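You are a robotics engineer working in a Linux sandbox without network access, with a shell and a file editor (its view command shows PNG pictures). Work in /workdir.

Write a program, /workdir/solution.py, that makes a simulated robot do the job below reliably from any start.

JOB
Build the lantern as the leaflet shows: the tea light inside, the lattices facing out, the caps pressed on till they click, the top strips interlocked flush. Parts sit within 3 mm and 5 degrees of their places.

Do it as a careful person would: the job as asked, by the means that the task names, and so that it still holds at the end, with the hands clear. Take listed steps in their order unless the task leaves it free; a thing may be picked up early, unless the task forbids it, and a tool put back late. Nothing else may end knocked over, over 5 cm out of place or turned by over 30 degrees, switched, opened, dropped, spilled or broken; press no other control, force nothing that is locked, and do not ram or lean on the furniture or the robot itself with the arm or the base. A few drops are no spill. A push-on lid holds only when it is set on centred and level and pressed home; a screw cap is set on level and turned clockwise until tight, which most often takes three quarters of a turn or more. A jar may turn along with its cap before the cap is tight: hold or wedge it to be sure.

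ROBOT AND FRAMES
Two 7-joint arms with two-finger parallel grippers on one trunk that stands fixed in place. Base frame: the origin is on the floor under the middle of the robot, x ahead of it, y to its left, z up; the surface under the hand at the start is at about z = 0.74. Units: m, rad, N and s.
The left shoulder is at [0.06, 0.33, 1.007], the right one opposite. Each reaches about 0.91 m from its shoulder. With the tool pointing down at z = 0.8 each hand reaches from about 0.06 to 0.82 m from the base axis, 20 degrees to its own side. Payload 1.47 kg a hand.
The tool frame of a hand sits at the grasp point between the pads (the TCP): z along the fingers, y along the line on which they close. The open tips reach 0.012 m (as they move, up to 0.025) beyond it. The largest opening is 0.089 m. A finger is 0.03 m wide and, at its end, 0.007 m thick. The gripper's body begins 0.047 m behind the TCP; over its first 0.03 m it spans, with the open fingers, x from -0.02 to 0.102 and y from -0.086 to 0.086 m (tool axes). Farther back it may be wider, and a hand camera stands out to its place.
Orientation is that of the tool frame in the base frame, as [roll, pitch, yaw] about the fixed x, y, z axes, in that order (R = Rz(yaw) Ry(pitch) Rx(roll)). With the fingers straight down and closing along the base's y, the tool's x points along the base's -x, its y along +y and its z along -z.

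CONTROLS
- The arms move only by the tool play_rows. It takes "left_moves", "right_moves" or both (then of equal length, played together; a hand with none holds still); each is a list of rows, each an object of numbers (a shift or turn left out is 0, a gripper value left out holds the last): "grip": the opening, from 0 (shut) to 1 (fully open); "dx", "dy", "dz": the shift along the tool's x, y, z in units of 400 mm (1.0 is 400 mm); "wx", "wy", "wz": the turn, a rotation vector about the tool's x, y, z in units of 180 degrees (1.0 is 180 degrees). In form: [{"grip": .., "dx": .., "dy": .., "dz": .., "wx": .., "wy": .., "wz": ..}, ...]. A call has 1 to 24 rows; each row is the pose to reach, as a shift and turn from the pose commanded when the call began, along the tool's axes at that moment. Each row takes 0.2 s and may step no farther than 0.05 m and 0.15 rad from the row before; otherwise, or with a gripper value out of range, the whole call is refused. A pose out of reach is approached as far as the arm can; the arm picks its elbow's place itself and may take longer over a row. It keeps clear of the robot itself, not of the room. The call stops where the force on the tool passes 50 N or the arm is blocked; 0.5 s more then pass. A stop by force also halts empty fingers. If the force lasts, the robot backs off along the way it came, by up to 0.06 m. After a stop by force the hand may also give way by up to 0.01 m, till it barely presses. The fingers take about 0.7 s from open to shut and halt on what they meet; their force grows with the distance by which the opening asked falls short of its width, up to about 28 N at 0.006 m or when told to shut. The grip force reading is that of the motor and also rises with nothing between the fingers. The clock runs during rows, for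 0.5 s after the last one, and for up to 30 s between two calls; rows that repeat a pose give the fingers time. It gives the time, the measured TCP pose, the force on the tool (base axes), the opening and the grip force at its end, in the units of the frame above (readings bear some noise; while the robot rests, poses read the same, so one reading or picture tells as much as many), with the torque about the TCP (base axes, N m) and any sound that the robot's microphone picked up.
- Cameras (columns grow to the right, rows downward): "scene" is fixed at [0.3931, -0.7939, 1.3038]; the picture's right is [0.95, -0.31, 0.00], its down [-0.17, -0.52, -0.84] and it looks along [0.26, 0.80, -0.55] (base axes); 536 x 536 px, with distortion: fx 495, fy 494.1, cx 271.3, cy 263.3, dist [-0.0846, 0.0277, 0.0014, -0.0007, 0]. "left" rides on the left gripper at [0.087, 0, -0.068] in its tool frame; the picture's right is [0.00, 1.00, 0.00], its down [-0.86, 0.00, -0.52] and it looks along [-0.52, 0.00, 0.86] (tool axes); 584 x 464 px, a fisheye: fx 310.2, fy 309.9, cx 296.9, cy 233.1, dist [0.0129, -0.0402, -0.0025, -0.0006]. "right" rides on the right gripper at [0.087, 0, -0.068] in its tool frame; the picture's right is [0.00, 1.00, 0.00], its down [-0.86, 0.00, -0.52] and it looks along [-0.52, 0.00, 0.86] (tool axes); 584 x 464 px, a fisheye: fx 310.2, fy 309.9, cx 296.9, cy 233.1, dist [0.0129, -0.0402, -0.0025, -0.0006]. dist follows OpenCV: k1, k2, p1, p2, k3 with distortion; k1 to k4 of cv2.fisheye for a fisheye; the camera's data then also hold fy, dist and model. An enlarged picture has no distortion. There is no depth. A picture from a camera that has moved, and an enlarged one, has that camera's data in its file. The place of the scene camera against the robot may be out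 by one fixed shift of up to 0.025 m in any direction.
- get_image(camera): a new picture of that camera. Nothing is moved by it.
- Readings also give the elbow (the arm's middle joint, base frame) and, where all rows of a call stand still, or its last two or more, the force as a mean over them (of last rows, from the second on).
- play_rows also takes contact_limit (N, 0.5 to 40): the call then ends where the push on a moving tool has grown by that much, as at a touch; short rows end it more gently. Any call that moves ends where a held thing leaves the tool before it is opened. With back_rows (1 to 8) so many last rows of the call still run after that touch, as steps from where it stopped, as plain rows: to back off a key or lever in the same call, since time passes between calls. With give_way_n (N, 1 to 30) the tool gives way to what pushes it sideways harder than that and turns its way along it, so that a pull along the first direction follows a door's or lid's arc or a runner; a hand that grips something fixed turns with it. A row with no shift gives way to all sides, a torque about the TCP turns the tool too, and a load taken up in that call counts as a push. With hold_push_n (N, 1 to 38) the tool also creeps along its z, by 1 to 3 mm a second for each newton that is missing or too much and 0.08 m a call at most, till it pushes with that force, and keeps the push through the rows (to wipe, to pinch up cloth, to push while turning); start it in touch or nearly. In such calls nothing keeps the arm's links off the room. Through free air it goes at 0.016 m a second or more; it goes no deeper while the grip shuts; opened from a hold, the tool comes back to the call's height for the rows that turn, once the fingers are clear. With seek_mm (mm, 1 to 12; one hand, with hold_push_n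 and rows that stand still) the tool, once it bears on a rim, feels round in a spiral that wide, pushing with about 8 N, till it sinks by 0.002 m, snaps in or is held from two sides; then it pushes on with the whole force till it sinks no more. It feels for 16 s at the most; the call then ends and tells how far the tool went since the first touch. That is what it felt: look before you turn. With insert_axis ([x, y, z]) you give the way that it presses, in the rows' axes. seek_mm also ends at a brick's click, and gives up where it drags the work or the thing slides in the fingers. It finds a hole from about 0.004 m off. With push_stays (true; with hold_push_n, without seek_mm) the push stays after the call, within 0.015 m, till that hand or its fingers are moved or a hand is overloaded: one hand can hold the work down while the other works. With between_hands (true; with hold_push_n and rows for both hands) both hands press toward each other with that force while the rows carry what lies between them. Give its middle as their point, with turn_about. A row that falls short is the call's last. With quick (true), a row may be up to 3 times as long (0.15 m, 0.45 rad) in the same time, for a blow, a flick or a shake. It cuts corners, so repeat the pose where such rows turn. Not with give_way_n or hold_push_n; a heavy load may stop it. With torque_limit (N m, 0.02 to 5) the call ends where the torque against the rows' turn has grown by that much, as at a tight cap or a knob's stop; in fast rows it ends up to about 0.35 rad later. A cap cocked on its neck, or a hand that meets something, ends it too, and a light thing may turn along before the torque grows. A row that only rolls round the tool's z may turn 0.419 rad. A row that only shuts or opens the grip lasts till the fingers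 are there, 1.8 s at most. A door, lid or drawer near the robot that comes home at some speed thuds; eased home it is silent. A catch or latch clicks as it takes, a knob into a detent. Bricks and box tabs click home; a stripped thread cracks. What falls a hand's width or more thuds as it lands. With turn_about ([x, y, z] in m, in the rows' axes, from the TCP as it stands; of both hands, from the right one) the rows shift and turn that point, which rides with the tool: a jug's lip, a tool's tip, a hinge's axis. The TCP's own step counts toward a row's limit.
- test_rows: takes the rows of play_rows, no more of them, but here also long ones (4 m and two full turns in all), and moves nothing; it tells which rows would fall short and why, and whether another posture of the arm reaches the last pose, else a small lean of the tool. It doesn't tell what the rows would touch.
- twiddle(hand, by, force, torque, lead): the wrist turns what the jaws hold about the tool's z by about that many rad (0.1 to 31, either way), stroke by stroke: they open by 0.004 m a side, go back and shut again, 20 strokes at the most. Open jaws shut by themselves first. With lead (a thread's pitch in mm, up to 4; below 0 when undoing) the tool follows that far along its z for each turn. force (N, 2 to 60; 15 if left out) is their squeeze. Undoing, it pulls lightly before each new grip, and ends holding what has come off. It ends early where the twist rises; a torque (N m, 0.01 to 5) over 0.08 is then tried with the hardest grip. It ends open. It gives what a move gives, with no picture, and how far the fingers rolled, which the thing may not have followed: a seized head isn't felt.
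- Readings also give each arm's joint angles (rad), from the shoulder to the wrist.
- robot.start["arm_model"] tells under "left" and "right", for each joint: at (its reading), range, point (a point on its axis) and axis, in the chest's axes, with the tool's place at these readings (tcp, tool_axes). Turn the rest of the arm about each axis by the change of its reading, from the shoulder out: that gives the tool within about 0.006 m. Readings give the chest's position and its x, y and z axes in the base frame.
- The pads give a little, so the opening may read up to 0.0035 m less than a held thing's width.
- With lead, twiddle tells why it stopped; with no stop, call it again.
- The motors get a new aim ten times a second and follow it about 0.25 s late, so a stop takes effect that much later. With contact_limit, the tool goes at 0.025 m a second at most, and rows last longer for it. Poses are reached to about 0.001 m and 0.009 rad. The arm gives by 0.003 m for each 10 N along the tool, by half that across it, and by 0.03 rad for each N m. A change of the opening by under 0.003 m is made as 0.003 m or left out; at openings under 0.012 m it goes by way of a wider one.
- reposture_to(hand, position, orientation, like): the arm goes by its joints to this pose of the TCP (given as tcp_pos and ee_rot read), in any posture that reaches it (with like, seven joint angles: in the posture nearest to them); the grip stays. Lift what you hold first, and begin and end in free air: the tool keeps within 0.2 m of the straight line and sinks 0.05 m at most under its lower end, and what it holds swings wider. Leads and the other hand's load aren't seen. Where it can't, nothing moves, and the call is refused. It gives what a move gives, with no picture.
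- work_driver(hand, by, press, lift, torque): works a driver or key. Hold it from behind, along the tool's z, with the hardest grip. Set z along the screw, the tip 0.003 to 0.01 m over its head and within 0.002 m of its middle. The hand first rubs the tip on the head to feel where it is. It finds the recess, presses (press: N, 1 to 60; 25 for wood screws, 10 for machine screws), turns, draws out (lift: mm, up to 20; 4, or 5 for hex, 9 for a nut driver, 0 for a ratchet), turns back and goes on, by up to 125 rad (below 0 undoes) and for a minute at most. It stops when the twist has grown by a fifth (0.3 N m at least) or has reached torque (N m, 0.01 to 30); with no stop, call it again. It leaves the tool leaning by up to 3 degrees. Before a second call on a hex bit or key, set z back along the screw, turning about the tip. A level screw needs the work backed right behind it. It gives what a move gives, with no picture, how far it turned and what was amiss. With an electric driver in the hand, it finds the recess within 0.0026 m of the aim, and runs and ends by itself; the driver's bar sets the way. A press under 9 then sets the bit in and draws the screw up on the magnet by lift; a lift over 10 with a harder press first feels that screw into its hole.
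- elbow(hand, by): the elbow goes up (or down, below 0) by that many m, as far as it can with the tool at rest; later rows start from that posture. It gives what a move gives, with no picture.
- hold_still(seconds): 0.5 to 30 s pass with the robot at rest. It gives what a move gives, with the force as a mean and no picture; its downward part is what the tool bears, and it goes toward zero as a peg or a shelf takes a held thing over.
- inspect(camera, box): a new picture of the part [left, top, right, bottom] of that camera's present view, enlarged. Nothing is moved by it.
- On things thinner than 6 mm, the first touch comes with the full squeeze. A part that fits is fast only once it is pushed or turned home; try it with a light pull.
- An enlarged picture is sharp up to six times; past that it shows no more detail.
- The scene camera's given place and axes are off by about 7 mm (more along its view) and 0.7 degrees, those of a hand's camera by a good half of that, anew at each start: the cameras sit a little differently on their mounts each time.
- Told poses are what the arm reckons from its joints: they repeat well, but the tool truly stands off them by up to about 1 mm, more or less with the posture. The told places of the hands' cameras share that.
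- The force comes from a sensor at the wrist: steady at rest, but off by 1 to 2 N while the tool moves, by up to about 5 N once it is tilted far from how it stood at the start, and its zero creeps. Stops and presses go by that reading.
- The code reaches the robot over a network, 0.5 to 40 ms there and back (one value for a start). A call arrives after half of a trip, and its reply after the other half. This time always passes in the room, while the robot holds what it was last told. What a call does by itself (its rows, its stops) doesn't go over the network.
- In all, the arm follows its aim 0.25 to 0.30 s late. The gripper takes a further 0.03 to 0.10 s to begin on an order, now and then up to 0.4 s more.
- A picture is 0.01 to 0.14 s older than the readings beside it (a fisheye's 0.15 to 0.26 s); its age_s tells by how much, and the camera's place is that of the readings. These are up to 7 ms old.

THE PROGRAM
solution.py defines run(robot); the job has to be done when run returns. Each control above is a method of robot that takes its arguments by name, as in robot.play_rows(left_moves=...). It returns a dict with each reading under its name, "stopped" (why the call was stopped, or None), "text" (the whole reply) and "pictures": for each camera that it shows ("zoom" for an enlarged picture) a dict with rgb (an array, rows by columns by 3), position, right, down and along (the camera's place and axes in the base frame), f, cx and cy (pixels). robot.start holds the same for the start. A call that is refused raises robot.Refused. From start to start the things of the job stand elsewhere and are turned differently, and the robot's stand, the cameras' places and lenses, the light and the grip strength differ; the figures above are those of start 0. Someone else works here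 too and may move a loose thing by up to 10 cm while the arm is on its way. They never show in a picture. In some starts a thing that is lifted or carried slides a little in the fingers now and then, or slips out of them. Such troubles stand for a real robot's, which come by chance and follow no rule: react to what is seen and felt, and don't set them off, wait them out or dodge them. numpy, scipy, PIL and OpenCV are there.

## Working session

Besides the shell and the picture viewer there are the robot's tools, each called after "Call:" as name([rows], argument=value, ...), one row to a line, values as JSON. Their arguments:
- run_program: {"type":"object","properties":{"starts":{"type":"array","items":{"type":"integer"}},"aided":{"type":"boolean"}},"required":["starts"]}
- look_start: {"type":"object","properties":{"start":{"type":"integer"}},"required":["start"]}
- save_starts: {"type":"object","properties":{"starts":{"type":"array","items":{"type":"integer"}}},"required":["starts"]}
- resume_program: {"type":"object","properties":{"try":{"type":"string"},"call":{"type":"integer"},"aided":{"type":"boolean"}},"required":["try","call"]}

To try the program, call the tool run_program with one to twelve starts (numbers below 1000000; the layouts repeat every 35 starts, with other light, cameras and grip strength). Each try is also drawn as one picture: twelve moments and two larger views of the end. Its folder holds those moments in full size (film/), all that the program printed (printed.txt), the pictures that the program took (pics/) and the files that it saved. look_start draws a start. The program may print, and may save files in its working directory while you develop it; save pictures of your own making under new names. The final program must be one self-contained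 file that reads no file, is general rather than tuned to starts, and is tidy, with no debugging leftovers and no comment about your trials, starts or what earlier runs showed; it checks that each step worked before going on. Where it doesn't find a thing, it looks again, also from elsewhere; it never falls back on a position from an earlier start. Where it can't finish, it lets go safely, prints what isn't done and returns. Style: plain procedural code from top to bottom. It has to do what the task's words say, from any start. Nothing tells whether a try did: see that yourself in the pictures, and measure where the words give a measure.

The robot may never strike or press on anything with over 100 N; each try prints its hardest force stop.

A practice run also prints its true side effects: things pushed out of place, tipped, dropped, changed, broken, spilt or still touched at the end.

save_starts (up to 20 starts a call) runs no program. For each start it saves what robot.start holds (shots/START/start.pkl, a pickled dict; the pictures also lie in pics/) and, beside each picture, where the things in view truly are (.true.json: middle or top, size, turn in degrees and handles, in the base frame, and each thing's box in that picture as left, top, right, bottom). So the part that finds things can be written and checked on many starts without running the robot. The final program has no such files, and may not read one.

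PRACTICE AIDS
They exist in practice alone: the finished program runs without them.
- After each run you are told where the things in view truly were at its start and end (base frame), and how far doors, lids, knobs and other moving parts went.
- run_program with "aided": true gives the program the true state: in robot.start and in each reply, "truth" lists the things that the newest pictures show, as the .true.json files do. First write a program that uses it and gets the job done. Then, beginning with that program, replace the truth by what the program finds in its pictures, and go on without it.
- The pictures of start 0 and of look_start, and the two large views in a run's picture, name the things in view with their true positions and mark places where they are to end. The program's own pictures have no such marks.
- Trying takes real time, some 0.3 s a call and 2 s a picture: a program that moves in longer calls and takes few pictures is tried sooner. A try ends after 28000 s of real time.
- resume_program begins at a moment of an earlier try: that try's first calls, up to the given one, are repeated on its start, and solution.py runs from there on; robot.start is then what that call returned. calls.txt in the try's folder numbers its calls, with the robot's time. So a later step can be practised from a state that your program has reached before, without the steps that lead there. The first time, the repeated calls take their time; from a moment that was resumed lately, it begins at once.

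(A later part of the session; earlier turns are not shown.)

```bash
cd /workdir && cat src/h_look.py src/i_plan.py
```

```text
# ---------------------------------------------------------------- looking

# Where the left hand surveys the table from: x, y, z, yaw in degrees, lean along x and y. The right hand mirrors them.
SURVEY = [(0.38, 0.54, 1.10, 0, 0.55, 0), (0.58, 0.56, 1.06, 100, 0.1, 0), (0.68, 0.46, 1.10, 0, 0.55, 0),
          (0.60, 0.30, 1.08, 80, 0.3, 0.35), (0.66, 0.18, 1.10, 0, 0.55, 0), (0.52, 0.14, 1.06, -100, 0, 0),
          (0.42, 0.16, 1.10, -100, 0, -0.5), (0.45, 0.33, 1.06, 0, -0.1, 0)]
KIT = {"base": 1, "light": 1, "post": 4, "panel": 4, "frame": 1, "cap": 4, "lower strip": 4}


def begin(robot):
    start = robot.start
    cell.update(robot=robot, reading=start, table=0.74, parts=[], fixtures=[], held={}, snaps=0, surveys=0, green=(-0.2, -0.1, 4.8),
                shoulder={}, mount={}, camera_fix={}, command={}, lens=start["pictures"], top=box(250, 1350, -1500, 1500, 640, 740))
    for hand in HANDS:
        cell["shoulder"][hand] = np.array(start["chest position"]) + start["arm_model"][hand]["point"][0]
        cell["command"][hand] = tool(hand)
    for hand in HANDS:
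        centre_wrist(hand)
        play(hand, between(hand, cell["command"][hand], PARKED[hand]), FULL_OPENING)


def centre_wrist(hand):
    """Rise clear of the table and roll the tool to the middle of the last joint's range."""
    model = cell["robot"].start["arm_model"][hand]
    roll = -cell["reading"][hand + "_joint angles"][6] * np.sign(np.dot(model["axis"][6], model["tool_axes"][2]))
    start = cell["command"][hand]
    rise = max(0.0, 1.09 - start[2, 3])
    play(hand, [shifted(start, UP * rise * f) for f in np.linspace(0.2, 1, 5)]
         + [shifted(start, UP * rise) @ level(0, 0, 0, roll * f) for f in np.linspace(0, 1, 16)[1:]])


def survey():
    """Picture the whole table with both hands, each time from other places, and set their cameras right by these pictures."""
    pictures, tables = [], []
    wander = np.random.default_rng(cell["surveys"]).uniform(-1, 1, 3) * (0.02, 0.03, 15) * (cell["surveys"] > 0)
    cell["surveys"] += 1
    for hand, side in (("right", -1), ("left", 1)):
        own, mounts = [], []
        for x, y, z, yaw, lean_x, lean_y in np.array(SURVEY) + (wander[0], wander[1], 0, wander[2], 0, 0):
            travel(hand, aim((x, 0.065 + side * (y - 0.065), z), np.pi + side * yaw * DEG, (lean_x, side * lean_y)), FULL_OPENING)
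            own.append(call("get_image", camera=hand)["pictures"][hand])
            own[-1]["screens"] = finger_screens(tool(hand), opening(hand))
            mounts.append(to_vector(inverse(tool(hand)) @ told_camera(own[-1])))
        cell["mount"][hand] = from_vector(np.mean(mounts, axis=0))
        cell["camera_fix"][hand], table = calibrate(own, cell["table"])
        pictures += own
        tables.append(table)
    if not cell["parts"]:
        cell["table"] = np.mean(tables)
    return pictures


def take_stock():
    """List what stands on the table."""
    pictures = survey()
    cell["parts"], cell["fixtures"] = find_things(pictures)
    missing = [kind for kind, count in KIT.items() for _ in range(count - len(of_kind(kind)))]
    if missing and (cell["surveys"] < 3 or not all(of_kind(kind) for kind in KIT)):
        raise Trouble("not seen: " + ", ".join(missing))
    cell["colours"] = cell["backdrop"] = learn_colours(pictures)
    for strip in of_kind("lower strip"):
        tell_notches(strip, pictures)
    for post in of_kind("post"):
        tell_grooves(post, pictures)
    faces = [np.concatenate([roughness(panel, side, pictures) for panel in of_kind("panel")]) for side in (-1, 1)]
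    cell["roughness"] = np.mean([values.mean() for values in faces if len(values)])
    for panel in of_kind("panel"):
        tell_lattice(panel, pictures)
    cell["parts"] += [dict(kind=kind, pose=the_base()["pose"], lost=True) for kind in missing]


def finger_screens(T, width):
    """The pieces of a hand that stand in its own camera's view."""
    boxes = gripper_boxes(width)
    return placed(T, boxes[:1] + boxes[6:], 0.8 * MM)


def corners(boxes):
    signs = np.array(list(itertools.product((-1, 1), repeat=3)))
    return np.concatenate([apply(T, signs * half) for T, half in boxes])


def look(hand, points):
    """A picture from the hand's camera as it stands, enlarged as far as these points allow."""
    lens = cell["lens"][hand]
    told, fix = tool(hand) @ cell["mount"][hand], cell["camera_fix"][hand]
    local = apply(inverse(told @ fix), points)
    uv, size = pixels(lens, local), np.array(lens["rgb"].shape[1::-1])
    spare = np.minimum(lens["f"] * 0.01 / np.linalg.norm(local, axis=1)[:, None], 30)
    low, high = np.maximum((uv - spare).min(axis=0), 0), np.minimum((uv + spare).max(axis=0), size)
    half = max((high - low).max() / 2, 70)
    if half > 200:
        picture = call("get_image", camera=hand)["pictures"][hand]
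    else:
        middle = np.clip((low + high) / 2, half, size - half)
        picture = call("inspect", camera=hand, box=np.r_[middle - half, middle + half].astype(int).tolist())["pictures"]["zoom"]
    told[:3, 3] = picture["position"]
    picture["camera"] = told @ fix @ inverse(told) @ told_camera(picture)
    picture["tool"] = told @ inverse(cell["mount"][hand])
    picture["screens"] = finger_screens(picture["tool"], opening(hand))
    return picture


def screens_for(picture, *parts):
    """All that may hide some of these parts."""
    close = [other for other in cell["parts"] if not other.get("lost") and not any(other is part for part in parts)
             and np.linalg.norm(other["pose"][:2, 3] - parts[0]["pose"][:2, 3]) < 0.25]
    return picture.get("screens", []) + [B for other in close for B in solid(other)] + cell["fixtures"]


def best_fit(picture, form, guess, spread, screens, pivot=None):
    """Fit a shape near the guess, and search ever more widely as long as it matches badly. Returns its pose and match."""
    T, match = fit_shape(picture, form, guess, spread, screens, pivot, search=False)
    for scale, good in ((1, 0.97), (2.5, 0.8)):
        if match < good:
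            other, other_match = fit_shape(picture, form, guess, scale * np.array(spread), screens, pivot)
            if other_match > match + 0.02 * scale:
                T, match = other, other_match
    trace(picture, form, screens, guess, T, match, pivot)
    return T, match


def better_fit(picture, form, T, match, guesses, spread, screens, pivot=None):
    """The pose and match given, unless a fit from one of the other guesses is clearly better."""
    for guess in guesses:
        other, other_match = fit_shape(picture, form, guess, spread, screens, pivot)
        if other_match > match + 0.04:
            T, match = other, other_match
    trace(picture, form, screens, guesses[0], T, match, pivot)
    return T, match


def trace(*a):
    pass


def showing(part, pictures):
    """The pictures that have the part in view, the nearest first."""
    middle = corners(solid(part)).mean(0)
    return sorted((picture for picture in pictures if inside(picture, project(picture, middle), 40)),
                  key=lambda picture: np.linalg.norm(picture["camera"][:3, 3] - middle))


def tell_notches(part, pictures):
    """Weigh up whether a strip's notches face up or down. Returns whether that changed the belief."""
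    if not part["kind"].endswith("strip"):
        return False
    for picture in showing(part, pictures)[:6]:
        screens = screens_for(picture, part)
        T, _ = fit_shape(picture, SHAPES[part["kind"]], part["pose"], (1.5, 1.5, 0.5, 0.2, 0.2, 1), screens, search=False)
        for kind, sign in (("lower strip", 1), ("upper strip", -1)):
            tried, _ = fit_shape(picture, SHAPES[kind], T, (0.7, 0.7, 0.3, 0.1, 0.1, 0.3), screens, search=False)
            points, normals, weights = visible_edges(picture, SHAPES[kind], tried, screens)
            if len(points):
                part["notches"] = part.get("notches", 0) + sign * (edges_found(picture, apply(tried, points), normals) - 0.6) @ weights
    before, part["kind"] = part["kind"], "lower strip" if part.get("notches", 0) >= 0 else "upper strip"
    print("  side", part["kind"], round(part.get("notches", 0)))
    return part["kind"] != before


def groove_votes(post, picture):
    """For each face of the post: above 0 if the picture shows a dark groove along it, below 0 if it shows none."""
    screens, eye, votes = screens_for(picture, post), picture["camera"][:3, 3], np.zeros(4)
    T, _ = fit_shape(picture, SHAPES["post"], post["pose"], (1.5, 1.5, 0.5, 0.2, 0.2, 1), screens, search=False)
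    grey = np.log(picture["rgb"].astype(np.float32).mean(2) + 8)
    z, y = np.mgrid[120:18:-2.0, -8:8.1:0.5]
    for k in range(4):
        face = T @ level(0, 0, 0, k * np.pi / 2)
        points = apply(face, np.dstack([np.full_like(y, 11), y, z]) * MM)
        uv, sight = project(picture, points), unit(eye - points[25, 16]) @ face[:3, :3]
        rows = (inside(picture, uv) & ~hidden(eye, points.reshape(-1, 3), screens).reshape(y.shape)).all(axis=1)
        if sight[0] > max(0.1, 0.58 * abs(sight[1])) and rows.sum() >= 12:
            profile = np.median(from_above(picture, grey, points, 0)[rows], axis=0)
            darker = min(profile[:7].mean(), profile[-7:].mean()) - profile[9:-9].min()
            width = abs(np.linalg.det([uv[25, -1] - uv[25, 0], unit(uv[30, 16] - uv[20, 16])]))
            votes[k] = np.clip((darker - 0.21) / 0.1, -1 if width > 9 else 0, 2)
    return votes


def tell_grooves(post, pictures):
    """Find which way a post's grooves face; where the pictures leave a doubt, look at the faces in question."""
    votes = sum((groove_votes(post, picture) for picture in showing(post, pictures)), np.zeros(4))
    for attempt in range(4):
        margins = votes[:2] - votes[2:]
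        print("  grooves", votes)
        if abs(margins).min() >= 1.9:
            break
        face = np.argmin(abs(margins))
        outward = post["pose"][:3, :3] @ turn(UP * (face * np.pi / 2 + 0.5 * (-1) ** attempt))[:, 0]
        outward *= np.sign(3 * outward[2] + (-outward[0] if attempt < 2 else outward[0]))
        hand = view_from(apply(post["pose"], UP * 0.08), 0.24, -outward - UP * 0.9)
        votes += 2 * groove_votes(post, look(hand, corners(solid(post))))
    post["pose"] = post["pose"] @ level(0, 0, 0, np.argmax(votes + np.roll(votes, -1)) * np.pi / 2)
    print("  post", np.argmax(votes + np.roll(votes, -1)))


def roughness(panel, side, pictures):
    """How full of edges the pictures show points on that face of a panel."""
    points = apply(panel["pose"], np.array([(x, 3.2 * side, z) for x in range(-36, 37, 6) for z in range(24, 112, 6)]) * MM)
    values = []
    for picture in pictures:
        eye, uv = picture["camera"][:3, 3], project(picture, points)
        shown = inside(picture, uv) & (unit(eye - points) @ panel["pose"][:3, 1] * side > 0.3)
        column, row = uv[shown & ~hidden(eye, points, screens_for(picture, panel))].astype(int).T
        values.append(edge_maps(picture)[1][:, row, column].sum(0))
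    return np.concatenate(values)


def tell_lattice(panel, pictures):
    """Find which side of a panel has the lattice: it is full of edges, and the paper side is smooth."""
    front, back = (roughness(panel, side, pictures) - cell["roughness"] for side in (-1, 1))
    print("  lattice", round(front.sum()), len(front), round(back.sum()), len(back), cell["roughness"])
    if front.sum() < back.sum():
        panel["pose"] = panel["pose"] @ level(0, 0, 0, np.pi)


def view_from(point, distance, wanted, hands=HANDS):
    """Bring a camera to look at the point, as nearly along the wanted direction as the arms allow. Returns the hand."""
    options = []
    for hand in hands:
        mount = cell["mount"][hand]
        poses = np.array([aim((0, 0, 0), yaw, lean * np.array([np.cos(way), np.sin(way)]))
                          for yaw in np.arange(24) * np.pi / 12 for lean in (0.0, 0.2, 0.4, 0.6) for way in np.arange(8) * np.pi / 4])
        cameras = poses @ mount
        poses = shifted(poses, point - distance * cameras[:, :3, 2] - cameras[:, :3, 3])
        moves = np.linalg.norm(poses[:, :3] - cell["command"][hand][:3], axis=(1, 2))
        eases = ease(hand, poses)
        scores = 0.1 * np.minimum(eases, 1) - np.linalg.norm(cameras[:, :3, 2] - unit(np.array(wanted)), axis=1) - 0.05 * moves
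        options += [(score, hand, T) for score, T, e in zip(scores, poses, eases) if e > 0.1]
    others = obstacles()
    screens = [B for B in others if gaps([pose(point)], [box(*[-1, 1] * 3)], [B])[0] > 0.008]
    for _, hand, T in sorted(options, key=lambda option: -option[0]):
        if room(hand, [T], FULL_OPENING, others)[0] > 0.02 and not hidden((T @ cell["mount"][hand])[:3, 3], point[None], screens)[0]:
            travel(hand, T, FULL_OPENING)
            return hand
    raise Trouble("no place to look from")


# ---------------------------------------------------------------- choosing a grasp

def places(kind):
    """Where a part of this kind belongs, in the base's axes: (name of the place, pose), with every turn that is as good."""
    quarter = [level(0, 0, 0, k * np.pi / 2) for k in range(4)]
    any_turn = np.arange(12) * np.pi / 6
    if kind == "light":
        return [(0, level(0, 0, 16 * MM, yaw)) for yaw in any_turn]
    if kind == "post":
        return [(k, quarter[k] @ level(-55 * MM, -55 * MM, 22 * MM)) for k in range(4)]
    if kind == "panel":
        return [(k, quarter[k] @ level(0, -55 * MM, 22 * MM)) for k in range(4)]
    if kind == "frame":
        return [(0, quarter[k] @ level(0, 0, 147 * MM)) for k in range(4)]
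    if kind == "cap":
        return [(k, quarter[k] @ level(-55 * MM, -55 * MM, 161 * MM, yaw)) for k in range(4) for yaw in any_turn]
    return [(k, quarter[k] @ level(0, -21 * MM, 153 * MM, yaw)) for k in range(4) for yaw in (0, np.pi)]


def free_places(kind):
    taken = [part["place"] for part in seated() if part["kind"] == kind]
    if kind.endswith("strip"):
        lower = [part["place"] for part in seated() if part["kind"] == "lower strip"]
        if lower:
            taken += [k for k in range(4) if (k % 2 == lower[0] % 2) == (kind == "upper strip")]
    return [(name, seat) for name, seat in places(kind) if name not in taken]


def seated():
    return [part for part in cell["parts"] if "seat" in part]


def of_kind(kind):
    return [part for part in cell["parts"] if part["kind"] == kind]


def pinch(point, yaw, tilt, thickness, across=0.0, depth=0.0):
    """A grasp in the part's axes, with the pads' spot (across, depth behind their tips) at the point. Lengths in mm."""
    T = aim((0, 0, 0), yaw, -tilt * np.array([np.cos(yaw), np.sin(yaw)]))
    spot = np.array([across * MM, 0, tip_reach(thickness * MM) - depth * MM])
    T = shifted(T, np.array(point) * MM - T[:3, :3] @ spot)
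    return dict(pose=T, closing=T, thickness=thickness * MM, width=thickness * MM + 2 * SPARE, cost=tilt if tilt > 0 else -1.5 * tilt)


def askew(grasp, point, roll, swivel):
    """The grasp begun with the hand rolled or swivelled about the point, for more reach; the part turns to match as the fingers shut."""
    closing = pose(np.array(point) * MM, turn((roll, 0, swivel))) @ pose(-np.array(point) * MM) @ grasp["pose"]
    return dict(grasp, closing=closing, width=grasp["width"] + 0.044 * abs(np.tan(swivel)), cost=grasp["cost"] + 0.4 + abs(roll) + abs(swivel))


def low_pinch(x, y, lowest, yaw, tilt, thickness, aside=0.0):
    """A grasp whose lowest finger corner is at that height; when tilted, the pads take the part nearer to that corner."""
    across = -aside * np.clip(tilt / (25 * DEG), -1, 1)
    return pinch((x, y, lowest + 15 * abs(np.sin(tilt)) + across * np.sin(tilt)), yaw, tilt, thickness, across)


def grasps(kind):
    tilts = np.array([0, 10, 20, 30, 40, 45, 50, 55, -10, -20, -30]) * DEG
    half_turns, quarter_turns, any_turn = (np.arange(n) * 2 * np.pi / n for n in (2, 4, 24))
    if kind == "light":
        return [low_pinch(0, 0, 9, yaw, tilt, 38, 8) for yaw in any_turn for tilt in tilts]
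    if kind == "cap":
        return [low_pinch(0, 0, 3, yaw, tilt, 20, 9) for yaw in any_turn for tilt in tilts]
    if kind == "post":
        return [pinch((0, 0, 103), yaw, tilt, 22, depth=19) for yaw in quarter_turns for tilt in tilts]
    if kind == "panel":
        square = [pinch((0, 0, 103), yaw, tilt, 6, depth=19) for yaw in half_turns for tilt in tilts]
        return square + [askew(grasp, (0, 0, 103), roll * DEG, 0) for grasp in square for roll in (-3, 3)]
    if kind == "frame":
        return [low_pinch(56 * np.cos(side), 56 * np.sin(side), 2.5, side + np.pi / 2 + yaw, tilt, 28)
                for side in quarter_turns for yaw in half_turns for tilt in tilts[abs(tilts) < 25 * DEG]]
    choices = []
    for x, yaw, tilt, swivel in itertools.product((0, -40, 40), half_turns, tilts, (0, -15, 15, -30, 30, -45, 45)):
        grasp = low_pinch(x, 0, 3, yaw, tilt, 8, 3)
        grasp["cost"] += 0.35 * (x != 0)
        if not swivel or not x:
            choices.append(askew(grasp, (x, 0, 0), 0, swivel * DEG) if swivel else grasp)
    return choices


def grip_spots(kind):
    """Where any two fingers can take a part: a point (mm), the line on which they close, and the thickness there."""
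    x, y = np.eye(3)[:2]
    if kind in ROUND:
        point, thickness = ((0, 0, 9), 38) if kind == "light" else ((0, 0, 6), 20)
        return [(point, turn(UP * a) @ x, thickness) for a in np.arange(12) * np.pi / 12]
    if kind == "post":
        return [(z * UP + aside * np.cross(line, UP), line, 22) for line in (x, y) for aside in (-6, 0, 6) for z in (65, 103)]
    if kind == "panel":
        return [((u, 0, z), y, 6) for u in (-38, -19, 0, 19, 38) for z in (10, 36, 62, 88, 114) if abs(u) > 30 or abs(z - 62) > 30]
    if kind == "frame":
        return [(56 * line + 7 * UP, line, 28) for line in (x, -x, y, -y)]
    return [((u, 0, 8), y, 8) for u in (0, -40, 40)] + [((u, v, 8), UP, 16) for u in (0, -8, 8, -40, 40) for v in (-1.5, 1.5)]


@functools.cache
def any_grasps(kind):
    """Grasps from every side, for a part that has fallen. A round one may also be let go tilted, to settle by itself.
    A panel's free edge may also be taken aslant, with the fingers open wide; it lines up with them as it is lifted."""
    choices, middle = [], middle_of(kind)
    for (point, line, thickness), sign in itertools.product(grip_spots(kind), (1, -1)):
        first = unit(np.cross(line, UP if abs(line[2]) < 0.5 else (1, 0, 0)))
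        tried = []
        for angle, depth, across in itertools.product(np.arange(36) * 10 * DEG, (2.5, 5, 9, 14), (0, -8, 8, -12.5, 12.5)):
            fingers = turn(line * angle) @ first
            axes = np.c_[np.cross(sign * line, fingers), sign * line, fingers]
            T = pose(np.array(point) * MM - axes @ (across * MM, 0, tip_reach(thickness * MM) - depth * MM), axes)
            cost = 1 / depth + 0.01 * abs(across) + 2 * np.linalg.norm(np.array(point) * MM - middle)
            tried.append(dict(pose=T, closing=T, thickness=thickness * MM, width=thickness * MM + 2 * SPARE, cost=cost))
        poses, body = np.array([grasp["pose"] for grasp in tried]), SHAPES[kind]["boxes"]
        clear = np.minimum(gaps(poses, gripper_boxes(thickness * MM + 2 * SPARE), body), gaps(backed_off(poses), gripper_boxes(0), body)) > 4 * MM
        choices += itertools.compress(tried, clear)
    for grasp, tilt in itertools.product(choices * (kind in ROUND), (-25, 25)):
        tilted = pose(middle + UP * 0.007, turn(grasp["pose"][:3, 1] * tilt * DEG)) @ pose(-middle) @ grasp["pose"]
        choices.append(dict(grasp, pose=tilted, cost=grasp["cost"] + 0.2))
    for grasp, roll in itertools.product(choices * (kind == "panel"), (-28, 28)):
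        closing = grasp["pose"] @ pose(UP * 0.015, turn((roll * DEG, 0, 0))) @ pose(-UP * 0.015)
        if grasp["cost"] < 0.35 and gaps([closing, backed_off(closing, 0.02)], gripper_boxes(0.05), SHAPES[kind]["boxes"]).min() > 4 * MM:
            choices.append(dict(grasp, closing=closing, width=0.05, cost=grasp["cost"] + 1))
    return choices


# For each kind, in m: how far it rises to come free where it stood, and how far it sinks into its place.
LIFT = {"post": 0.022, "panel": 0.022}
SINK = {"light": 0.006, "post": 0.013, "panel": 0.125, "frame": 0.025, "cap": 0.011, "lower strip": 0.008, "upper strip": 0.016}
HOVER, BACK_OFF, SPARE = 0.012, 0.04, 0.007


def approach_height(kind):
    """How high over its place a part arrives; a panel has to clear the posts' pins as well."""
    return SINK[kind] + HOVER + (0.023 if kind == "panel" else 0)


def backed_off(T, by=BACK_OFF):
    return shifted(T, -by * T[..., :3, 2])


def clear_to_grip(hand, T, grasp, width, others, rise):
    """Whether the fingers, open that far, get to the pose and away, and the shut ones get that far up from it."""
    return (room(hand, [backed_off(T, BACK_OFF * f) for f in (0, 0.25, 0.5, 0.75, 1)], width, others).min() > 1.5 * MM
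            and room(hand, [shifted(T, UP * rise * f) for f in (0.3, 0.6, 1)], grasp["thickness"], others).min() > 1.5 * MM)


def clear_to_turn(part, grasp, others):
    """Whether the part has room to turn as the fingers shut on it."""
    swing = to_vector(grasp["closing"] @ inverse(grasp["pose"]))
    clear = gaps([part["pose"] @ from_vector(f * swing) for f in np.linspace(0, 1, 5)], SHAPES[part["kind"]]["boxes"], others[1:])
    return clear[0] < 0 or clear.min() > min(clear[0], 6 * MM) - 1 * MM


def workable(poses, width):
    """Whether the fingers point downward at these poses, and the gripper stays above the table unless it is beyond its edge."""
    middles, halves = np.array([(T[:3, 3], half) for T, half in gripper_boxes(width)]).transpose(1, 2, 0)
    lowest = (poses[:, 2, :3] @ middles - abs(poses[:, 2, :3]) @ halves).min(axis=1) + poses[:, 2, 3]
    return (poses[:, 2, 2] < -0.45) & ((lowest > cell["table"] + 1.5 * MM) | ~on_table(poses[:, :3, 3], 0))


def plan(part, targets, rise, others=None, choices=None):
    """The best hand, grasp and target (its number) for taking the part to one of the target poses, or None."""
    patience = 40 if choices else 2000
    choices, lift = choices or grasps(part["kind"]), LIFT.get(part["kind"], 0.01)
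    picks = part["pose"] @ np.array([grasp["closing"] for grasp in choices])
    usable = workable(picks, choices[0]["thickness"])
    choices, picks = list(itertools.compress(choices, usable)), picks[usable]
    if not choices:
        return None
    puts = np.array(targets)[:, None] @ np.array([grasp["pose"] for grasp in choices])
    t, g = np.nonzero([workable(put, choices[0]["thickness"]) for put in puts])
    costs, options = np.array([grasp["cost"] for grasp in choices]), []
    for hand in HANDS:
        at_pick = np.min([ease(hand, T) for T in (picks, backed_off(picks), shifted(picks, UP * lift))], axis=0)[g]
        at_put = np.min([ease(hand, T) for T in (puts[t, g], backed_off(puts[t, g]), shifted(puts[t, g], UP * rise))], axis=0)
        scores = 0.6 * np.minimum(at_pick, 0.4) + 0.6 * np.minimum(at_put, 0.6) + 0.02 * np.minimum(at_put + at_pick, 3) - costs[g]
        options += [(scores[k], hand, g[k], t[k]) for k in np.flatnonzero(np.minimum(at_pick, at_put) > 0)]
    others, can_pick, misses = others or obstacles(part), {}, 0
    for score, hand, g, t in sorted(options, reverse=True):
        grasp = choices[g]
        if (hand, g) not in can_pick:
            can_pick[hand, g] = clear_to_grip(hand, picks[g], grasp, grasp["width"], others, lift) and clear_to_turn(part, grasp, others)
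        if can_pick[hand, g] and clear_to_grip(hand, puts[t, g], grasp, grasp["thickness"] + 2 * SPARE, others, rise):
            return dict(hand=hand, grasp=grasp, target=t, score=score)
        misses += can_pick[hand, g]
        if misses > patience:
            break
    return None
```

```bash
cd /workdir && cat src/j_work.py
```

```text
# ---------------------------------------------------------------- picking and placing

ROUND = ("light", "cap")
SMALL = ("light", "cap", "lower strip", "upper strip")


def the_base():
    return of_kind("base")[0]


def levelled(T, like):
    """T with the height and slope of the pose like: only its shift and turn on the table are kept."""
    return pose(np.r_[T[:2, 3], like[2, 3]], turn(UP * yaw_of(T @ inverse(like))) @ like[:3, :3])


def lantern_shape(members):
    """The parts as one shape, in the base's axes."""
    forms, seats = [SHAPES[part["kind"]] for part in members], [part.get("seat", np.eye(4)) for part in members]
    whole = {"boxes": [B for form, seat in zip(forms, seats) for B in placed(seat, form["boxes"])],
             "points": np.concatenate([apply(seat, form["points"]) for form, seat in zip(forms, seats)])}
    for name in ("tangents", "normals_a", "normals_b"):
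        whole[name] = np.concatenate([form[name] @ seat[:3, :3].T for form, seat in zip(forms, seats)])
    for name in ("rounding", "weights"):
        whole[name] = np.concatenate([form[name] for form in forms])
    return whole


def move_lantern(T):
    the_base()["pose"] = T
    for part in seated():
        part["pose"] = T @ part["seat"]


def locate_lantern(picture, doubt=1):
    """Fit the base with all that is seated on it. Returns its pose as this picture shows it."""
    members = [the_base()] + seated()
    T, match = best_fit(picture, lantern_shape(members), the_base()["pose"], (2.5 * doubt ** 0.3, 2.5 * doubt ** 0.3, 1.2, 0.15, 0.15, doubt),
                        screens_for(picture, *members))
    if match < 0.6:
        the_base()["lost"] = True
        raise Trouble("the lantern is not where it was")
    move_lantern(levelled(T, pose(UP * cell["table"])))
    return T


def locate_place(picture, kind, seat):
    """Where a place in the lantern is in this picture: by the whole lantern first, then by the parts that form it."""
    T = locate_lantern(picture)
    if kind == "panel":
        members = [post for post in of_kind("post") if np.linalg.norm(post["seat"][:2, 3] - seat[:2, 3]) < 0.06]
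    elif kind == "cap" or kind.endswith("strip"):
        members = [part for part in seated() if part["kind"] in ("frame", "lower strip")]
    else:
        return T @ seat
    mouth = T @ shifted(seat, UP * SINK[kind])
    finer, match = fit_shape(picture, lantern_shape(members), T, (0.8, 0.8, 0.6, 0.15, 0.15, 0.4),
                             screens_for(picture, *members), mouth, search=False)
    trace(picture, lantern_shape(members), screens_for(picture, *members), T, finer, match, mouth)
    return (finer if match > 0.6 else T) @ seat


def locate_held(picture, hand):
    """Find how the part really sits between the fingers; if it has slid or swung there, try all along the pads."""
    part = cell["held"][hand]
    form, screens = SHAPES[part["kind"]], screens_for(picture, part)
    spread = (1.8, 0.8, 1.8, 0.4, 0.4 if part["kind"] == "panel" else 1.0, 0.4)
    pads = picture["tool"] @ pose((0, 0, tip_reach(part["thickness"]) - 0.012))
    guess = picture["tool"] @ part["gripped"]
    T, match = best_fit(picture, form, guess, spread, screens, pads)
    if match < 0.86:
        slid = [shifted(guess, -UP * slide) for slide in np.arange(0, min(0.036, 0.8 * corners(form["boxes"])[:, 2].max()), 0.005)]
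        T, match = better_fit(picture, form, T, match, slid, (2.5, 0.8, 2.5, 0.6, 4, 0.5), screens, pads)
    if match < 0.55:
        part["lost"] = True
        raise Trouble("the %s does not sit in the fingers as it should" % part["kind"])
    part.update(pose=T, grip=inverse(picture["tool"]) @ T)
    if not near(guess, T, 3 * MM, 2 * DEG):
        part["gripped"] = part["grip"]


def locate_part(picture, part, lengthwise=2.5):
    """Fit a loose part; a panel may have come to lean in its slot. Returns its pose as this picture shows it."""
    if not upright(part) and part["kind"] != "panel" or part["pose"][2, 2] < np.cos(8 * DEG):
        T, match = fit_views(part, part["pose"], [picture], True)
        trace(picture, SHAPES[part["kind"]], screens_for(picture, part), part["pose"], T, match, None)
        if match < 0.6:
            part["lost"] = True
            raise Trouble("the %s is not where it was" % part["kind"])
        part["pose"] = settled(part["kind"], T)
        return pose(T[:3, 3], part["pose"][:3, :3])
    form, screens, spin = SHAPES[part["kind"]], screens_for(picture, part), 0.01 if part["kind"] in ROUND else 1.5
    T, match = best_fit(picture, form, part["pose"], (lengthwise, 2.5, 0.7, 0.2, 0.2, spin), screens)
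    resting = levelled(T, part["pose"])
    if match < 0.85 and part["kind"] == "panel":
        leaning = [part["pose"] @ pose(UP * 0.015, turn((lean * DEG, 0, 0))) @ pose(-UP * 0.015) for lean in range(-6, 7, 2)]
        T, match = better_fit(picture, form, T, match, leaning, (1.5, 1, 0.5, 0.7, 0.2, 0.5), screens)
        resting = pose(np.r_[T[:2, 3], resting[2, 3]], T[:3, :3])
    if match < 0.6:
        part["lost"] = True
        raise Trouble("the %s is not where it was" % part["kind"])
    part["pose"] = resting
    return pose(T[:3, 3], resting[:3, :3])


def pick(hand, part, grasp):
    """Look at the part from just above it, grip it and lift it free. Returns False if it has to be planned anew."""
    is_strip = part["kind"].endswith("strip") and upright(part)
    if is_strip:  # Only a view from the side shows its notches, and tells its middle well.
        side = part["pose"][:3, 1] * np.sign(dot(part["pose"][:3, 1], cell["shoulder"][hand] - part["pose"][:3, 3]))
        picture = look(view_from(part["pose"][:3, 3], 0.2, 0.6 * side - UP, [hand]), corners(solid(part)))
        locate_part(picture, part)
        if tell_notches(part, [picture]):
            return False
    planned = part["pose"]
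    travel(hand, backed_off(planned @ grasp["closing"]), grasp["width"])
    picture = look(hand, corners(solid(part)))
    goal = locate_part(picture, part, 0.3 if is_strip else 2.5) @ grasp["closing"]
    if np.linalg.norm(planned[:3, 2] - part["pose"][:3, 2]) * size_of(part["kind"]) > 3 * MM:
        return False
    nudge(hand, backed_off(goal, 0.03) @ inverse(picture["tool"]))
    if feel(hand, 0.03 * goal[:3, 2], 5):
        short = dot(goal[:3, 3] - tool(hand)[:3, 3], goal[:3, 2])
        print("  touched", short * 1000)
        nudge(hand, pose(-goal[:3, 2] * (0.002 if short < 0.004 else BACK_OFF)))
        if short >= 0.004:
            raise Trouble("the fingers met something over the %s" % part["kind"])
    set_opening(hand, 0)
    print("  width", opening(hand), cell["reading"][hand + "_contact_force"], cell["reading"][hand + "_finger_force"],
          to_vector(inverse(goal) @ tool(hand)) * 1000)
    part.update(grip=inverse(grasp["pose"]), gripped=inverse(grasp["pose"]), thickness=grasp["thickness"],
                origin=levelled(part["pose"] @ grasp["closing"] @ inverse(grasp["pose"]), part["pose"]))
    cell["held"][hand] = part
    check_hold(hand)
    out = part["pose"][:3, 2] if part["pose"][2, 2] > np.cos(10 * DEG) else UP
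    trailing = max(cell["table"] - corners(solid(part))[:, 2].min(), 0)
    if feel(hand, out * (LIFT.get(part["kind"], 0.01) + trailing), 10) or opening(hand) > grasp["thickness"] + 3 * MM:
        let_go(hand)
        part["lost"] = True
        raise Trouble("the %s did not come up as it should" % part["kind"])
    return True


def let_go(hand, spares=(SPARE,)):
    """Open the fingers, by each of these gaps in turn, and draw them back."""
    cell["held"].pop(hand, None)
    for width in opening(hand) + 2 * np.array(spares):
        set_opening(hand, width)
    nudge(hand, pose(-BACK_OFF * tool(hand)[:3, 2]))


# What has to be in the picture round a place, beside the part that is held over it.
VIEW = {"light": box(-60, 60, -60, 60, 0, 6), "post": box(-35, 35, -35, 35, -10, 0), "panel": box(-68, 68, -30, 30, 100, 150),
        "frame": box(-70, 70, -70, 70, 0, 25), "cap": box(-30, 30, -30, 30, 0, 11),
        "lower strip": box(-72, 72, -30, 30, 0, 8), "upper strip": box(-72, 72, -30, 30, 0, 8)}


def align(hand, seat, rise, tolerance, aside=(0, 0, 0)):
    """Bring the held part over its place by pictures that show both. Returns the height at which the tool seats it."""
    part = cell["held"][hand]
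    for _ in range(4):
        picture = look(hand, corners(solid(part) + placed(the_base()["pose"] @ seat, [VIEW[part["kind"]]])))
        target = shifted(locate_place(picture, part["kind"], seat), UP * rise + aside)
        locate_held(picture, hand)
        if part["kind"] in ROUND:
            target = target @ level(0, 0, 0, yaw_of(inverse(target) @ part["pose"]))
        shift = target[:3, 3] - part["pose"][:3, 3]
        crooked = np.linalg.norm(to_vector(inverse(part["pose"]) @ target)[3:]) > (1.5 if part["kind"] in ROUND else 0.6) * DEG
        print("  align", to_vector(inverse(part["pose"]) @ target) * 1000)
        floor = tool(hand)[2, 3] + shift[2] - rise
        sink = UP * min(shift[2] + 0.003, 0)
        there = np.linalg.norm(shift[:2]) < tolerance and not crooked
        nudge(hand, shifted(target @ inverse(part["pose"]) if crooked else pose(shift * ((0.7, 0.7, 1) if there else 1)), -sink))
        if sink.any() and feel(hand, sink, 3, 0.002) or there:
            break
    return floor


def lower(hand, floor, force):
    """Lower the held part to the height floor, gently at the mouth and at the bottom. Returns how far above it it stops."""
    sink = SINK[cell["held"][hand]["kind"]]
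    for end, step in [(sink - 0.008, 0.002), (0.006, 0.005)] * (sink > 0.05) + [(-0.004, 0.002)]:
        way = floor + end - tool(hand)[2, 3]
        if way < 0 and feel(hand, UP * way, force, step):
            break
    return tool(hand)[2, 3] - floor


def insert(hand, seat):
    """Lower the held part into its place; where it lands on a rim, lift it, look again and try a little to one side."""
    part = cell["held"][hand]
    kind = part["kind"]
    travel(hand, shifted(the_base()["pose"] @ seat, UP * approach_height(kind)) @ inverse(part["grip"]))
    ahead, first_grip = unit(np.cross(tool(hand)[:3, 1], UP)), None
    for x, y in ((0, 0), (0, 0), (1.3, 0), (-1.3, 0), (0, 1.2), (0, -1.2), (2.3, 0), (-2.3, 0), (3.5, 0), (-3.5, 0)):
        aside, top = (x * ahead + y * tool(hand)[:3, 1]) * MM, tool(hand)[2, 3]
        if kind == "panel":
            align(hand, seat, approach_height(kind), 0.003, aside)
            first_grip = part["grip"] if first_grip is None else first_grip
            if np.linalg.norm(to_vector(inverse(first_grip) @ part["grip"])[3:]) > 8 * DEG:
                break
            if feel(hand, UP * (SINK[kind] + HOVER / 2 - approach_height(kind)), 3, 0.002):
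                print("  pin touched")
                feel(hand, UP * (top - tool(hand)[2, 3]), 8)
                continue
        floor = align(hand, seat, SINK[kind] + HOVER * (0.5 if kind == "panel" else 0.7), 0.001, aside)
        for force in (3, 6, 10) if kind.endswith("strip") else (3, 6):
            short = lower(hand, floor, force)
            print("  down", force, round(short * 1000, 1), cell["reading"][hand + "_contact_force"])
            if short < {"cap": 0.0045, "panel": 0.005 if force == 3 else 0.03}.get(kind, 0.0025):
                return
            if short > SINK[kind] - 0.0022:
                break
        feel(hand, UP * (top - tool(hand)[2, 3]), 8)
    raise Trouble("the %s does not go into its place" % kind)


def sits(kind, T, place):
    """Whether a part at T sits in that place; a cap may stand higher, as it is yet to be pressed on."""
    if kind in ROUND:
        place = place @ level(0, 0, 0, yaw_of(inverse(place) @ T))
    return near(place, T, 0.006 if kind == "cap" else 0.0035, 4 * DEG)


def check_seat(hand, part, seat):
    """See, with the hand drawn back, whether the part that was let go sits in its place."""
    part["pose"] = the_base()["pose"] @ seat
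    picture = look(hand, corners(solid(part) + placed(part["pose"], [VIEW[part["kind"]]])))
    target = locate_place(picture, part["kind"], seat)
    T, match = best_fit(picture, SHAPES[part["kind"]], target, (0.8, 0.8, 2, 0.6, 0.6, 0.01 if part["kind"] in ROUND else 0.6),
                        screens_for(picture, part))
    print("  seat", round(match, 2), to_vector(inverse(target) @ T) / ([MM] * 3 + [DEG] * 3))
    part["pose"] = T
    if match < 0.55:
        part["lost"] = True
    if match < 0.55 or not sits(part["kind"], T, target):
        raise Trouble("the %s does not sit in its place" % part["kind"])


def lantern_room(T):
    """The room that the finished lantern takes up."""
    return placed(T, [box(-74, 74, -74, 74, 0, 182)])


def free_spots(boxes, yaws, keep_clear, margin):
    """Poses on the open table for these boxes, the farther from its edge the taller they are; most, and the first, suit both hands."""
    inland = margin * (0.5 + 20 * corners(boxes)[:, 2].max())
    spots = np.array([level(x, y, cell["table"], yaw) for x in np.arange(0.3, 0.76, 0.02) for y in np.arange(-0.45, 0.7, 0.02) for yaw in yaws])
    spots = spots[on_table(corners(boxes) @ spots[:, :3, :3].transpose(0, 2, 1) + spots[:, None, :3, 3], inland).all(axis=1)]
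    spots = spots[gaps(spots, boxes, keep_clear) > margin]
    reach = np.max([np.linalg.norm(spots[:, :2, 3] - cell["shoulder"][hand][:2], axis=1) for hand in HANDS], axis=0)
    return spots[np.argsort(reach)[np.unique((np.arange(120) / 120) ** 2 * len(spots) // 1).astype(int)[:len(spots)]]]


def set_down(hand, spot):
    part = cell["held"][hand]
    travel(hand, shifted(spot, UP * HOVER) @ inverse(part["grip"]))
    if part["kind"] not in ROUND:
        locate_held(look(hand, corners(solid(part))), hand)
        nudge(hand, shifted(spot, UP * HOVER) @ inverse(part["pose"]))
    feel(hand, -UP * (HOVER + 0.006), 3)
    landed = levelled(part["pose"], spot)
    let_go(hand, (0.003, SPARE))
    part["pose"] = landed


def put_back(hand):
    """Put the held part down where it came from."""
    part = cell["held"][hand]
    rise = LIFT.get(part["kind"], 0.01)
    travel(hand, shifted(part["origin"], UP * rise) @ inverse(part["grip"]))
    feel(hand, -UP * (rise + 0.004), 4)
    let_go(hand)
    part["pose"] = part["origin"]


def yaws_for(kind, rest):
    return np.arange(1 if kind in ROUND and rest[2, 2] > 0.9 else 8) * np.pi / 4


def plan_aside(part, rests, keep_clear=(), onward=None, choices=None):
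    """How to put a part down in the open in one of the rests, so that onward(part) can take it on from there; or None."""
    kind, others = part["kind"], obstacles(part)
    rests = [shifted(resting(kind, rotation), -UP * cell["table"]) for rotation in rests]
    for margin in (0.026, 0.008):
        options, dead_ends = [], 0
        busy = others[1:] + placed(np.eye(4), list(keep_clear) + lantern_room(the_base()["pose"]), margin)
        for spot in free_spots(placed(rests[0], SHAPES[kind]["boxes"]), yaws_for(kind, rests[0]), busy, margin):
            first = plan(part, spot @ rests, HOVER, others, choices)
            target = first and spot @ rests[first["target"]]
            then = first and (onward(dict(part, pose=head_up(kind, target)), others) if onward else dict(score=0))
            if then:
                options.append(dict(first, score=first["score"] + then["score"], spot=target))
            dead_ends += bool(first and not then)
            if len(options) == 8 or dead_ends == 40:
                break
        if options:
            return max(options, key=lambda option: option["score"])
    return None


def standing(kind):
    """The turns of an upright part among which the hand may choose as it puts it down; a panel stands on either end."""
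    count = 12 if kind in ROUND else 4 if kind in ("post", "frame") else 2
    turns = [turn(UP * 2 * np.pi * k / count) for k in range(count)]
    return turns + [R @ turn((0, np.pi, 0)) for R in turns if kind == "panel"]


def set_aside(part, chosen):
    """Move a part as plan_aside() has chosen."""
    if chosen is None:
        raise Trouble("no way to move the %s" % part["kind"])
    print("aside", part["kind"], chosen["hand"], round(chosen["grasp"]["cost"], 2), part["pose"][:2, 3], chosen["spot"][:2, 3], chosen["spot"][2, :3])
    fallen = not upright(part)
    if pick(chosen["hand"], part, chosen["grasp"]):
        set_down(chosen["hand"], chosen["spot"])
        if fallen:
            examine(part)


def fit_part(part, hand, grasp, name, seat):
    """Take a part to its place."""
    print(part["kind"], hand, round(grasp["cost"], 2), name)
    leaning = [other for other in cell["parts"] if other is not part and "seat" not in other and not upright(other)
               and gaps([np.eye(4)], solid(part), solid(other))[0] < 0.002]
    if pick(hand, part, grasp):
        snaps = cell["snaps"]
        insert(hand, seat)
        let_go(hand)
        check_seat(hand, part, seat)
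        part.update(place=name, seat=seat, pose=the_base()["pose"] @ seat, clicked=cell["snaps"] > snaps)
        for other in leaning:
            examine(other)


def fit_next(kind):
    """Do one move towards putting a part of this kind into a free place. Fallen ones come first, as they may be in the way,
    then the farthest; one that the fingers can't take comes last, and is dragged or tipped up."""
    loose = [part for part in of_kind(kind) if "seat" not in part]
    if not loose:
        loose = [min((part for part in of_kind(OTHER_STRIP[kind]) if "seat" not in part), key=lambda part: part["pose"][0, 3])]
        loose[0].update(kind=kind, pose=loose[0]["pose"] @ STRIP_OVER, notches=0)
    loose.sort(key=lambda part: (upright(part), -part["pose"][0, 3]))
    free = free_places(kind)

    def onward(part, others=None):
        return plan(part, [the_base()["pose"] @ seat for _, seat in free], approach_height(kind), others)

    for part, (name, seat) in itertools.product(loose, free):
        if sits(kind, part["pose"], the_base()["pose"] @ seat):
            return part.update(place=name, seat=seat, pose=the_base()["pose"] @ seat, clicked=False)
    for part in loose:
        chosen = onward(part)
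        if chosen:
            return fit_part(part, chosen["hand"], chosen["grasp"], *free[chosen["target"]])
        chosen = plan_righting(part, onward)
        if chosen:
            return set_aside(part, chosen)
    return drag_to_edge(loose[0]) if kind == "panel" else drag_clear(loose[0])


# ---------------------------------------------------------------- work with the shut fingers

def first_workable(options, width, others):
    """Of the options (cost, tool poses), the best that a hand gets through with room to spare: that hand and the poses, or None."""
    rated = []
    for hand, (cost, poses) in itertools.product(HANDS, options):
        comfort = ease(hand, np.r_[poses, shifted(poses, UP * BACK_OFF)]).min()
        if comfort > 0.05:
            rated.append((cost - 0.3 * min(comfort, 0.5) + 0.03 * np.linalg.norm(poses[0] - tool(hand)), hand, poses))
    for _, hand, poses in sorted(rated, key=lambda option: option[0]):
        if all(room(hand, some, width, others).min() > 0.004 for some in (poses[-1:], poses[:1], poses, shifted(poses, UP * BACK_OFF))):
            return hand, poses
    return None


def tips_on(point, yaw, lean):
    """The tool's pose with the lowest edge of its shut finger tips at the point."""
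    return shifted(pinch((0, 0, 15 * np.sin(lean)), yaw, lean, 0)["pose"], point)


def poke_pose(points, leans, spared=()):
    """A hand and its pose for bringing the shut finger tips down to the first point and along the others; least lean first."""
    found = first_workable([(lean, np.array([tips_on(point, yaw, lean) for point in points]))
                            for lean in leans for yaw in np.arange(24) * np.pi / 12], 0.01, obstacles(*spared))
    if found is None:
        raise Trouble("no hand gets there")
    return found[0], found[1][0]


def press_cap(cap):
    """Press a cap down on its pin with the finger tips until it clicks."""
    crown = cap["seat"] @ pose(UP * 0.019)
    hand, T = poke_pose([(the_base()["pose"] @ crown)[:3, 3]], [0.0, 0.1, 0.2], [cap])
    travel(hand, shifted(T, UP * 0.025), 0)
    expected = the_base()["pose"] @ crown
    picture = look(hand, corners(placed(cap["pose"], [box(-40, 40, -40, 40, 0, 20)])))
    seen = locate_place(picture, "cap", crown)
    nudge(hand, pose(T[:3, 3] + seen[:3, 3] - expected[:3, 3] + UP * 0.012 - picture["tool"][:3, 3]))
    floor, snaps = tool(hand)[2, 3] - 0.012, cell["snaps"]
    for push in [0.017] + [0.0035] * 12:
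        feel(hand, -UP * push, 18)
        force = cell["reading"][hand + "_contact_force"][2]
        print("  press", round((tool(hand)[2, 3] - floor) * 1000, 1), force, cell["reading"].get("heard"))
        cap["clicked"] |= cell["snaps"] > snaps
        if force > (15 if cap["clicked"] else 41):
            break
    nudge(hand, pose(UP * (floor + 0.025 - cell["command"][hand][2, 3])))
    if not cap["clicked"]:
        raise Trouble("a cap did not click")


def in_the_way(start, site):
    """The small parts that lie in the base's path or too near its new site."""
    path = [shifted(start, f * (site - start)[:3, 3]) for f in np.linspace(0, 1, 9)]
    return [part for part in cell["parts"] if part["kind"] in SMALL and "seat" not in part and (
        gaps(path, SHAPES["base"]["boxes"], solid(part)).min() < (0.012 if np.any(site != start) else 0)
        or part["kind"] != "light" and gaps([site], placed(np.eye(4), SHAPES["base"]["boxes"], 0.02), solid(part))[0] < 0.02)]


def choose_site():
    """Where the base is best put so that the hands reach all round it; it stays if that is good enough."""
    start = the_base()["pose"]
    firm = cell["fixtures"] + [B for part in cell["parts"] if part["kind"] not in SMALL + ("base",) for B in solid(part)]
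    needed = min(0.012, gaps([start], SHAPES["base"]["boxes"], firm)[0] - 0.001)
    shifts = np.array([(x, y, 0) for x in range(-32, 11) for y in range(-10, 11)]) * 0.01
    sites = shifted(np.broadcast_to(start, (len(shifts), 4, 4)), shifts)
    left, right = (np.linalg.norm(sites[:, :2, 3] - cell["shoulder"][hand][:2], axis=1) for hand in HANDS)
    length = np.linalg.norm(shifts, axis=1)
    costs = 40 * np.maximum(left - 0.565, 0) + np.clip((right - 0.64) / 0.08, 0, 1) + length + 0.25 * (length > 0)
    costs += 10 * ~on_table(corners(solid(the_base())) + shifts[:, None], 0.015).all(axis=1) * (length > 0)
    best, best_cost = start, np.inf
    for k in np.argsort(costs):
        if costs[k] >= best_cost:
            break
        clear = gaps([shifted(start, f * shifts[k]) for f in np.linspace(0, 1, 9)], SHAPES["base"]["boxes"], firm)
        if clear.min() > needed and (clear[-1] > 0.018 or length[k] == 0):
            cost = costs[k] + 0.25 * len(in_the_way(start, sites[k]))
            if cost < best_cost:
                best, best_cost = sites[k], cost
    return best


def set_base():
    """Clear the ground round the base and slide it within easy reach, by the finger tips in its recess."""
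    base, site = the_base(), choose_site()
    shift = (site - base["pose"])[:3, 3]
    print("site", base["pose"][:2, 3], site[:2, 3])
    passage = [B for f in np.linspace(0, 1, 5) for B in lantern_room(shifted(base["pose"], f * shift))]
    for part in in_the_way(base["pose"], site):
        set_aside(part, plan_aside(part, standing(part["kind"]), passage))
    for part in cell["parts"]:
        gone = [other for other in cell["parts"] if other["kind"] not in SMALL and part["kind"] != "light"]
        if (part["kind"] in SMALL and not plan(part, [part["pose"]], HOVER, obstacles(part, base, *gone) + lantern_room(site))
                and plan(part, [part["pose"]], HOVER)):
            set_aside(part, plan_aside(part, standing(part["kind"]), passage))
    if not shift.any():
        return
    recess = base["pose"][:3, 3] + UP * 0.016
    hand, T = poke_pose([recess + f * shift for f in np.linspace(0, 1, 5)], [0.0, 0.15, 0.3, 0.45], [base])
    travel(hand, shifted(T, UP * BACK_OFF), 0)
    picture = look(hand, corners(solid(base)))
    seen = locate_lantern(picture)[:3, 3] + UP * 0.016
    nudge(hand, pose(T[:3, 3] + seen - recess + UP * 0.015 - picture["tool"][:3, 3]))
    floor = tool(hand)[2, 3] - 0.015
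    feel(hand, -UP * 0.02, 3)
    print("  recess", hand, round((tool(hand)[2, 3] - floor) * 1000, 1), T[:3, 2])
    if tool(hand)[2, 3] - floor < 0.0035:
        nudge(hand, pose(UP * 0.001))
        start = tool(hand)[:3, 3]
        shift = (site - base["pose"])[:3, 3]
        blocked = feel(hand, shift + 0.004 * unit(shift), 12)
        print("  dragged", blocked, cell["reading"][hand + "_contact_force"])
        feel(hand, -0.003 * unit(shift), 5)
        move_lantern(shifted(base["pose"], (tool(hand)[:3, 3] - start) * (1, 1, 0)))
    nudge(hand, pose(UP * BACK_OFF))
    locate_lantern(look(hand, corners(placed(np.eye(4), solid(base), 0.01))), 5)
    if np.linalg.norm(base["pose"][:2, 3] - site[:2, 3]) > 0.02:
        raise Trouble("the base did not come along")
```

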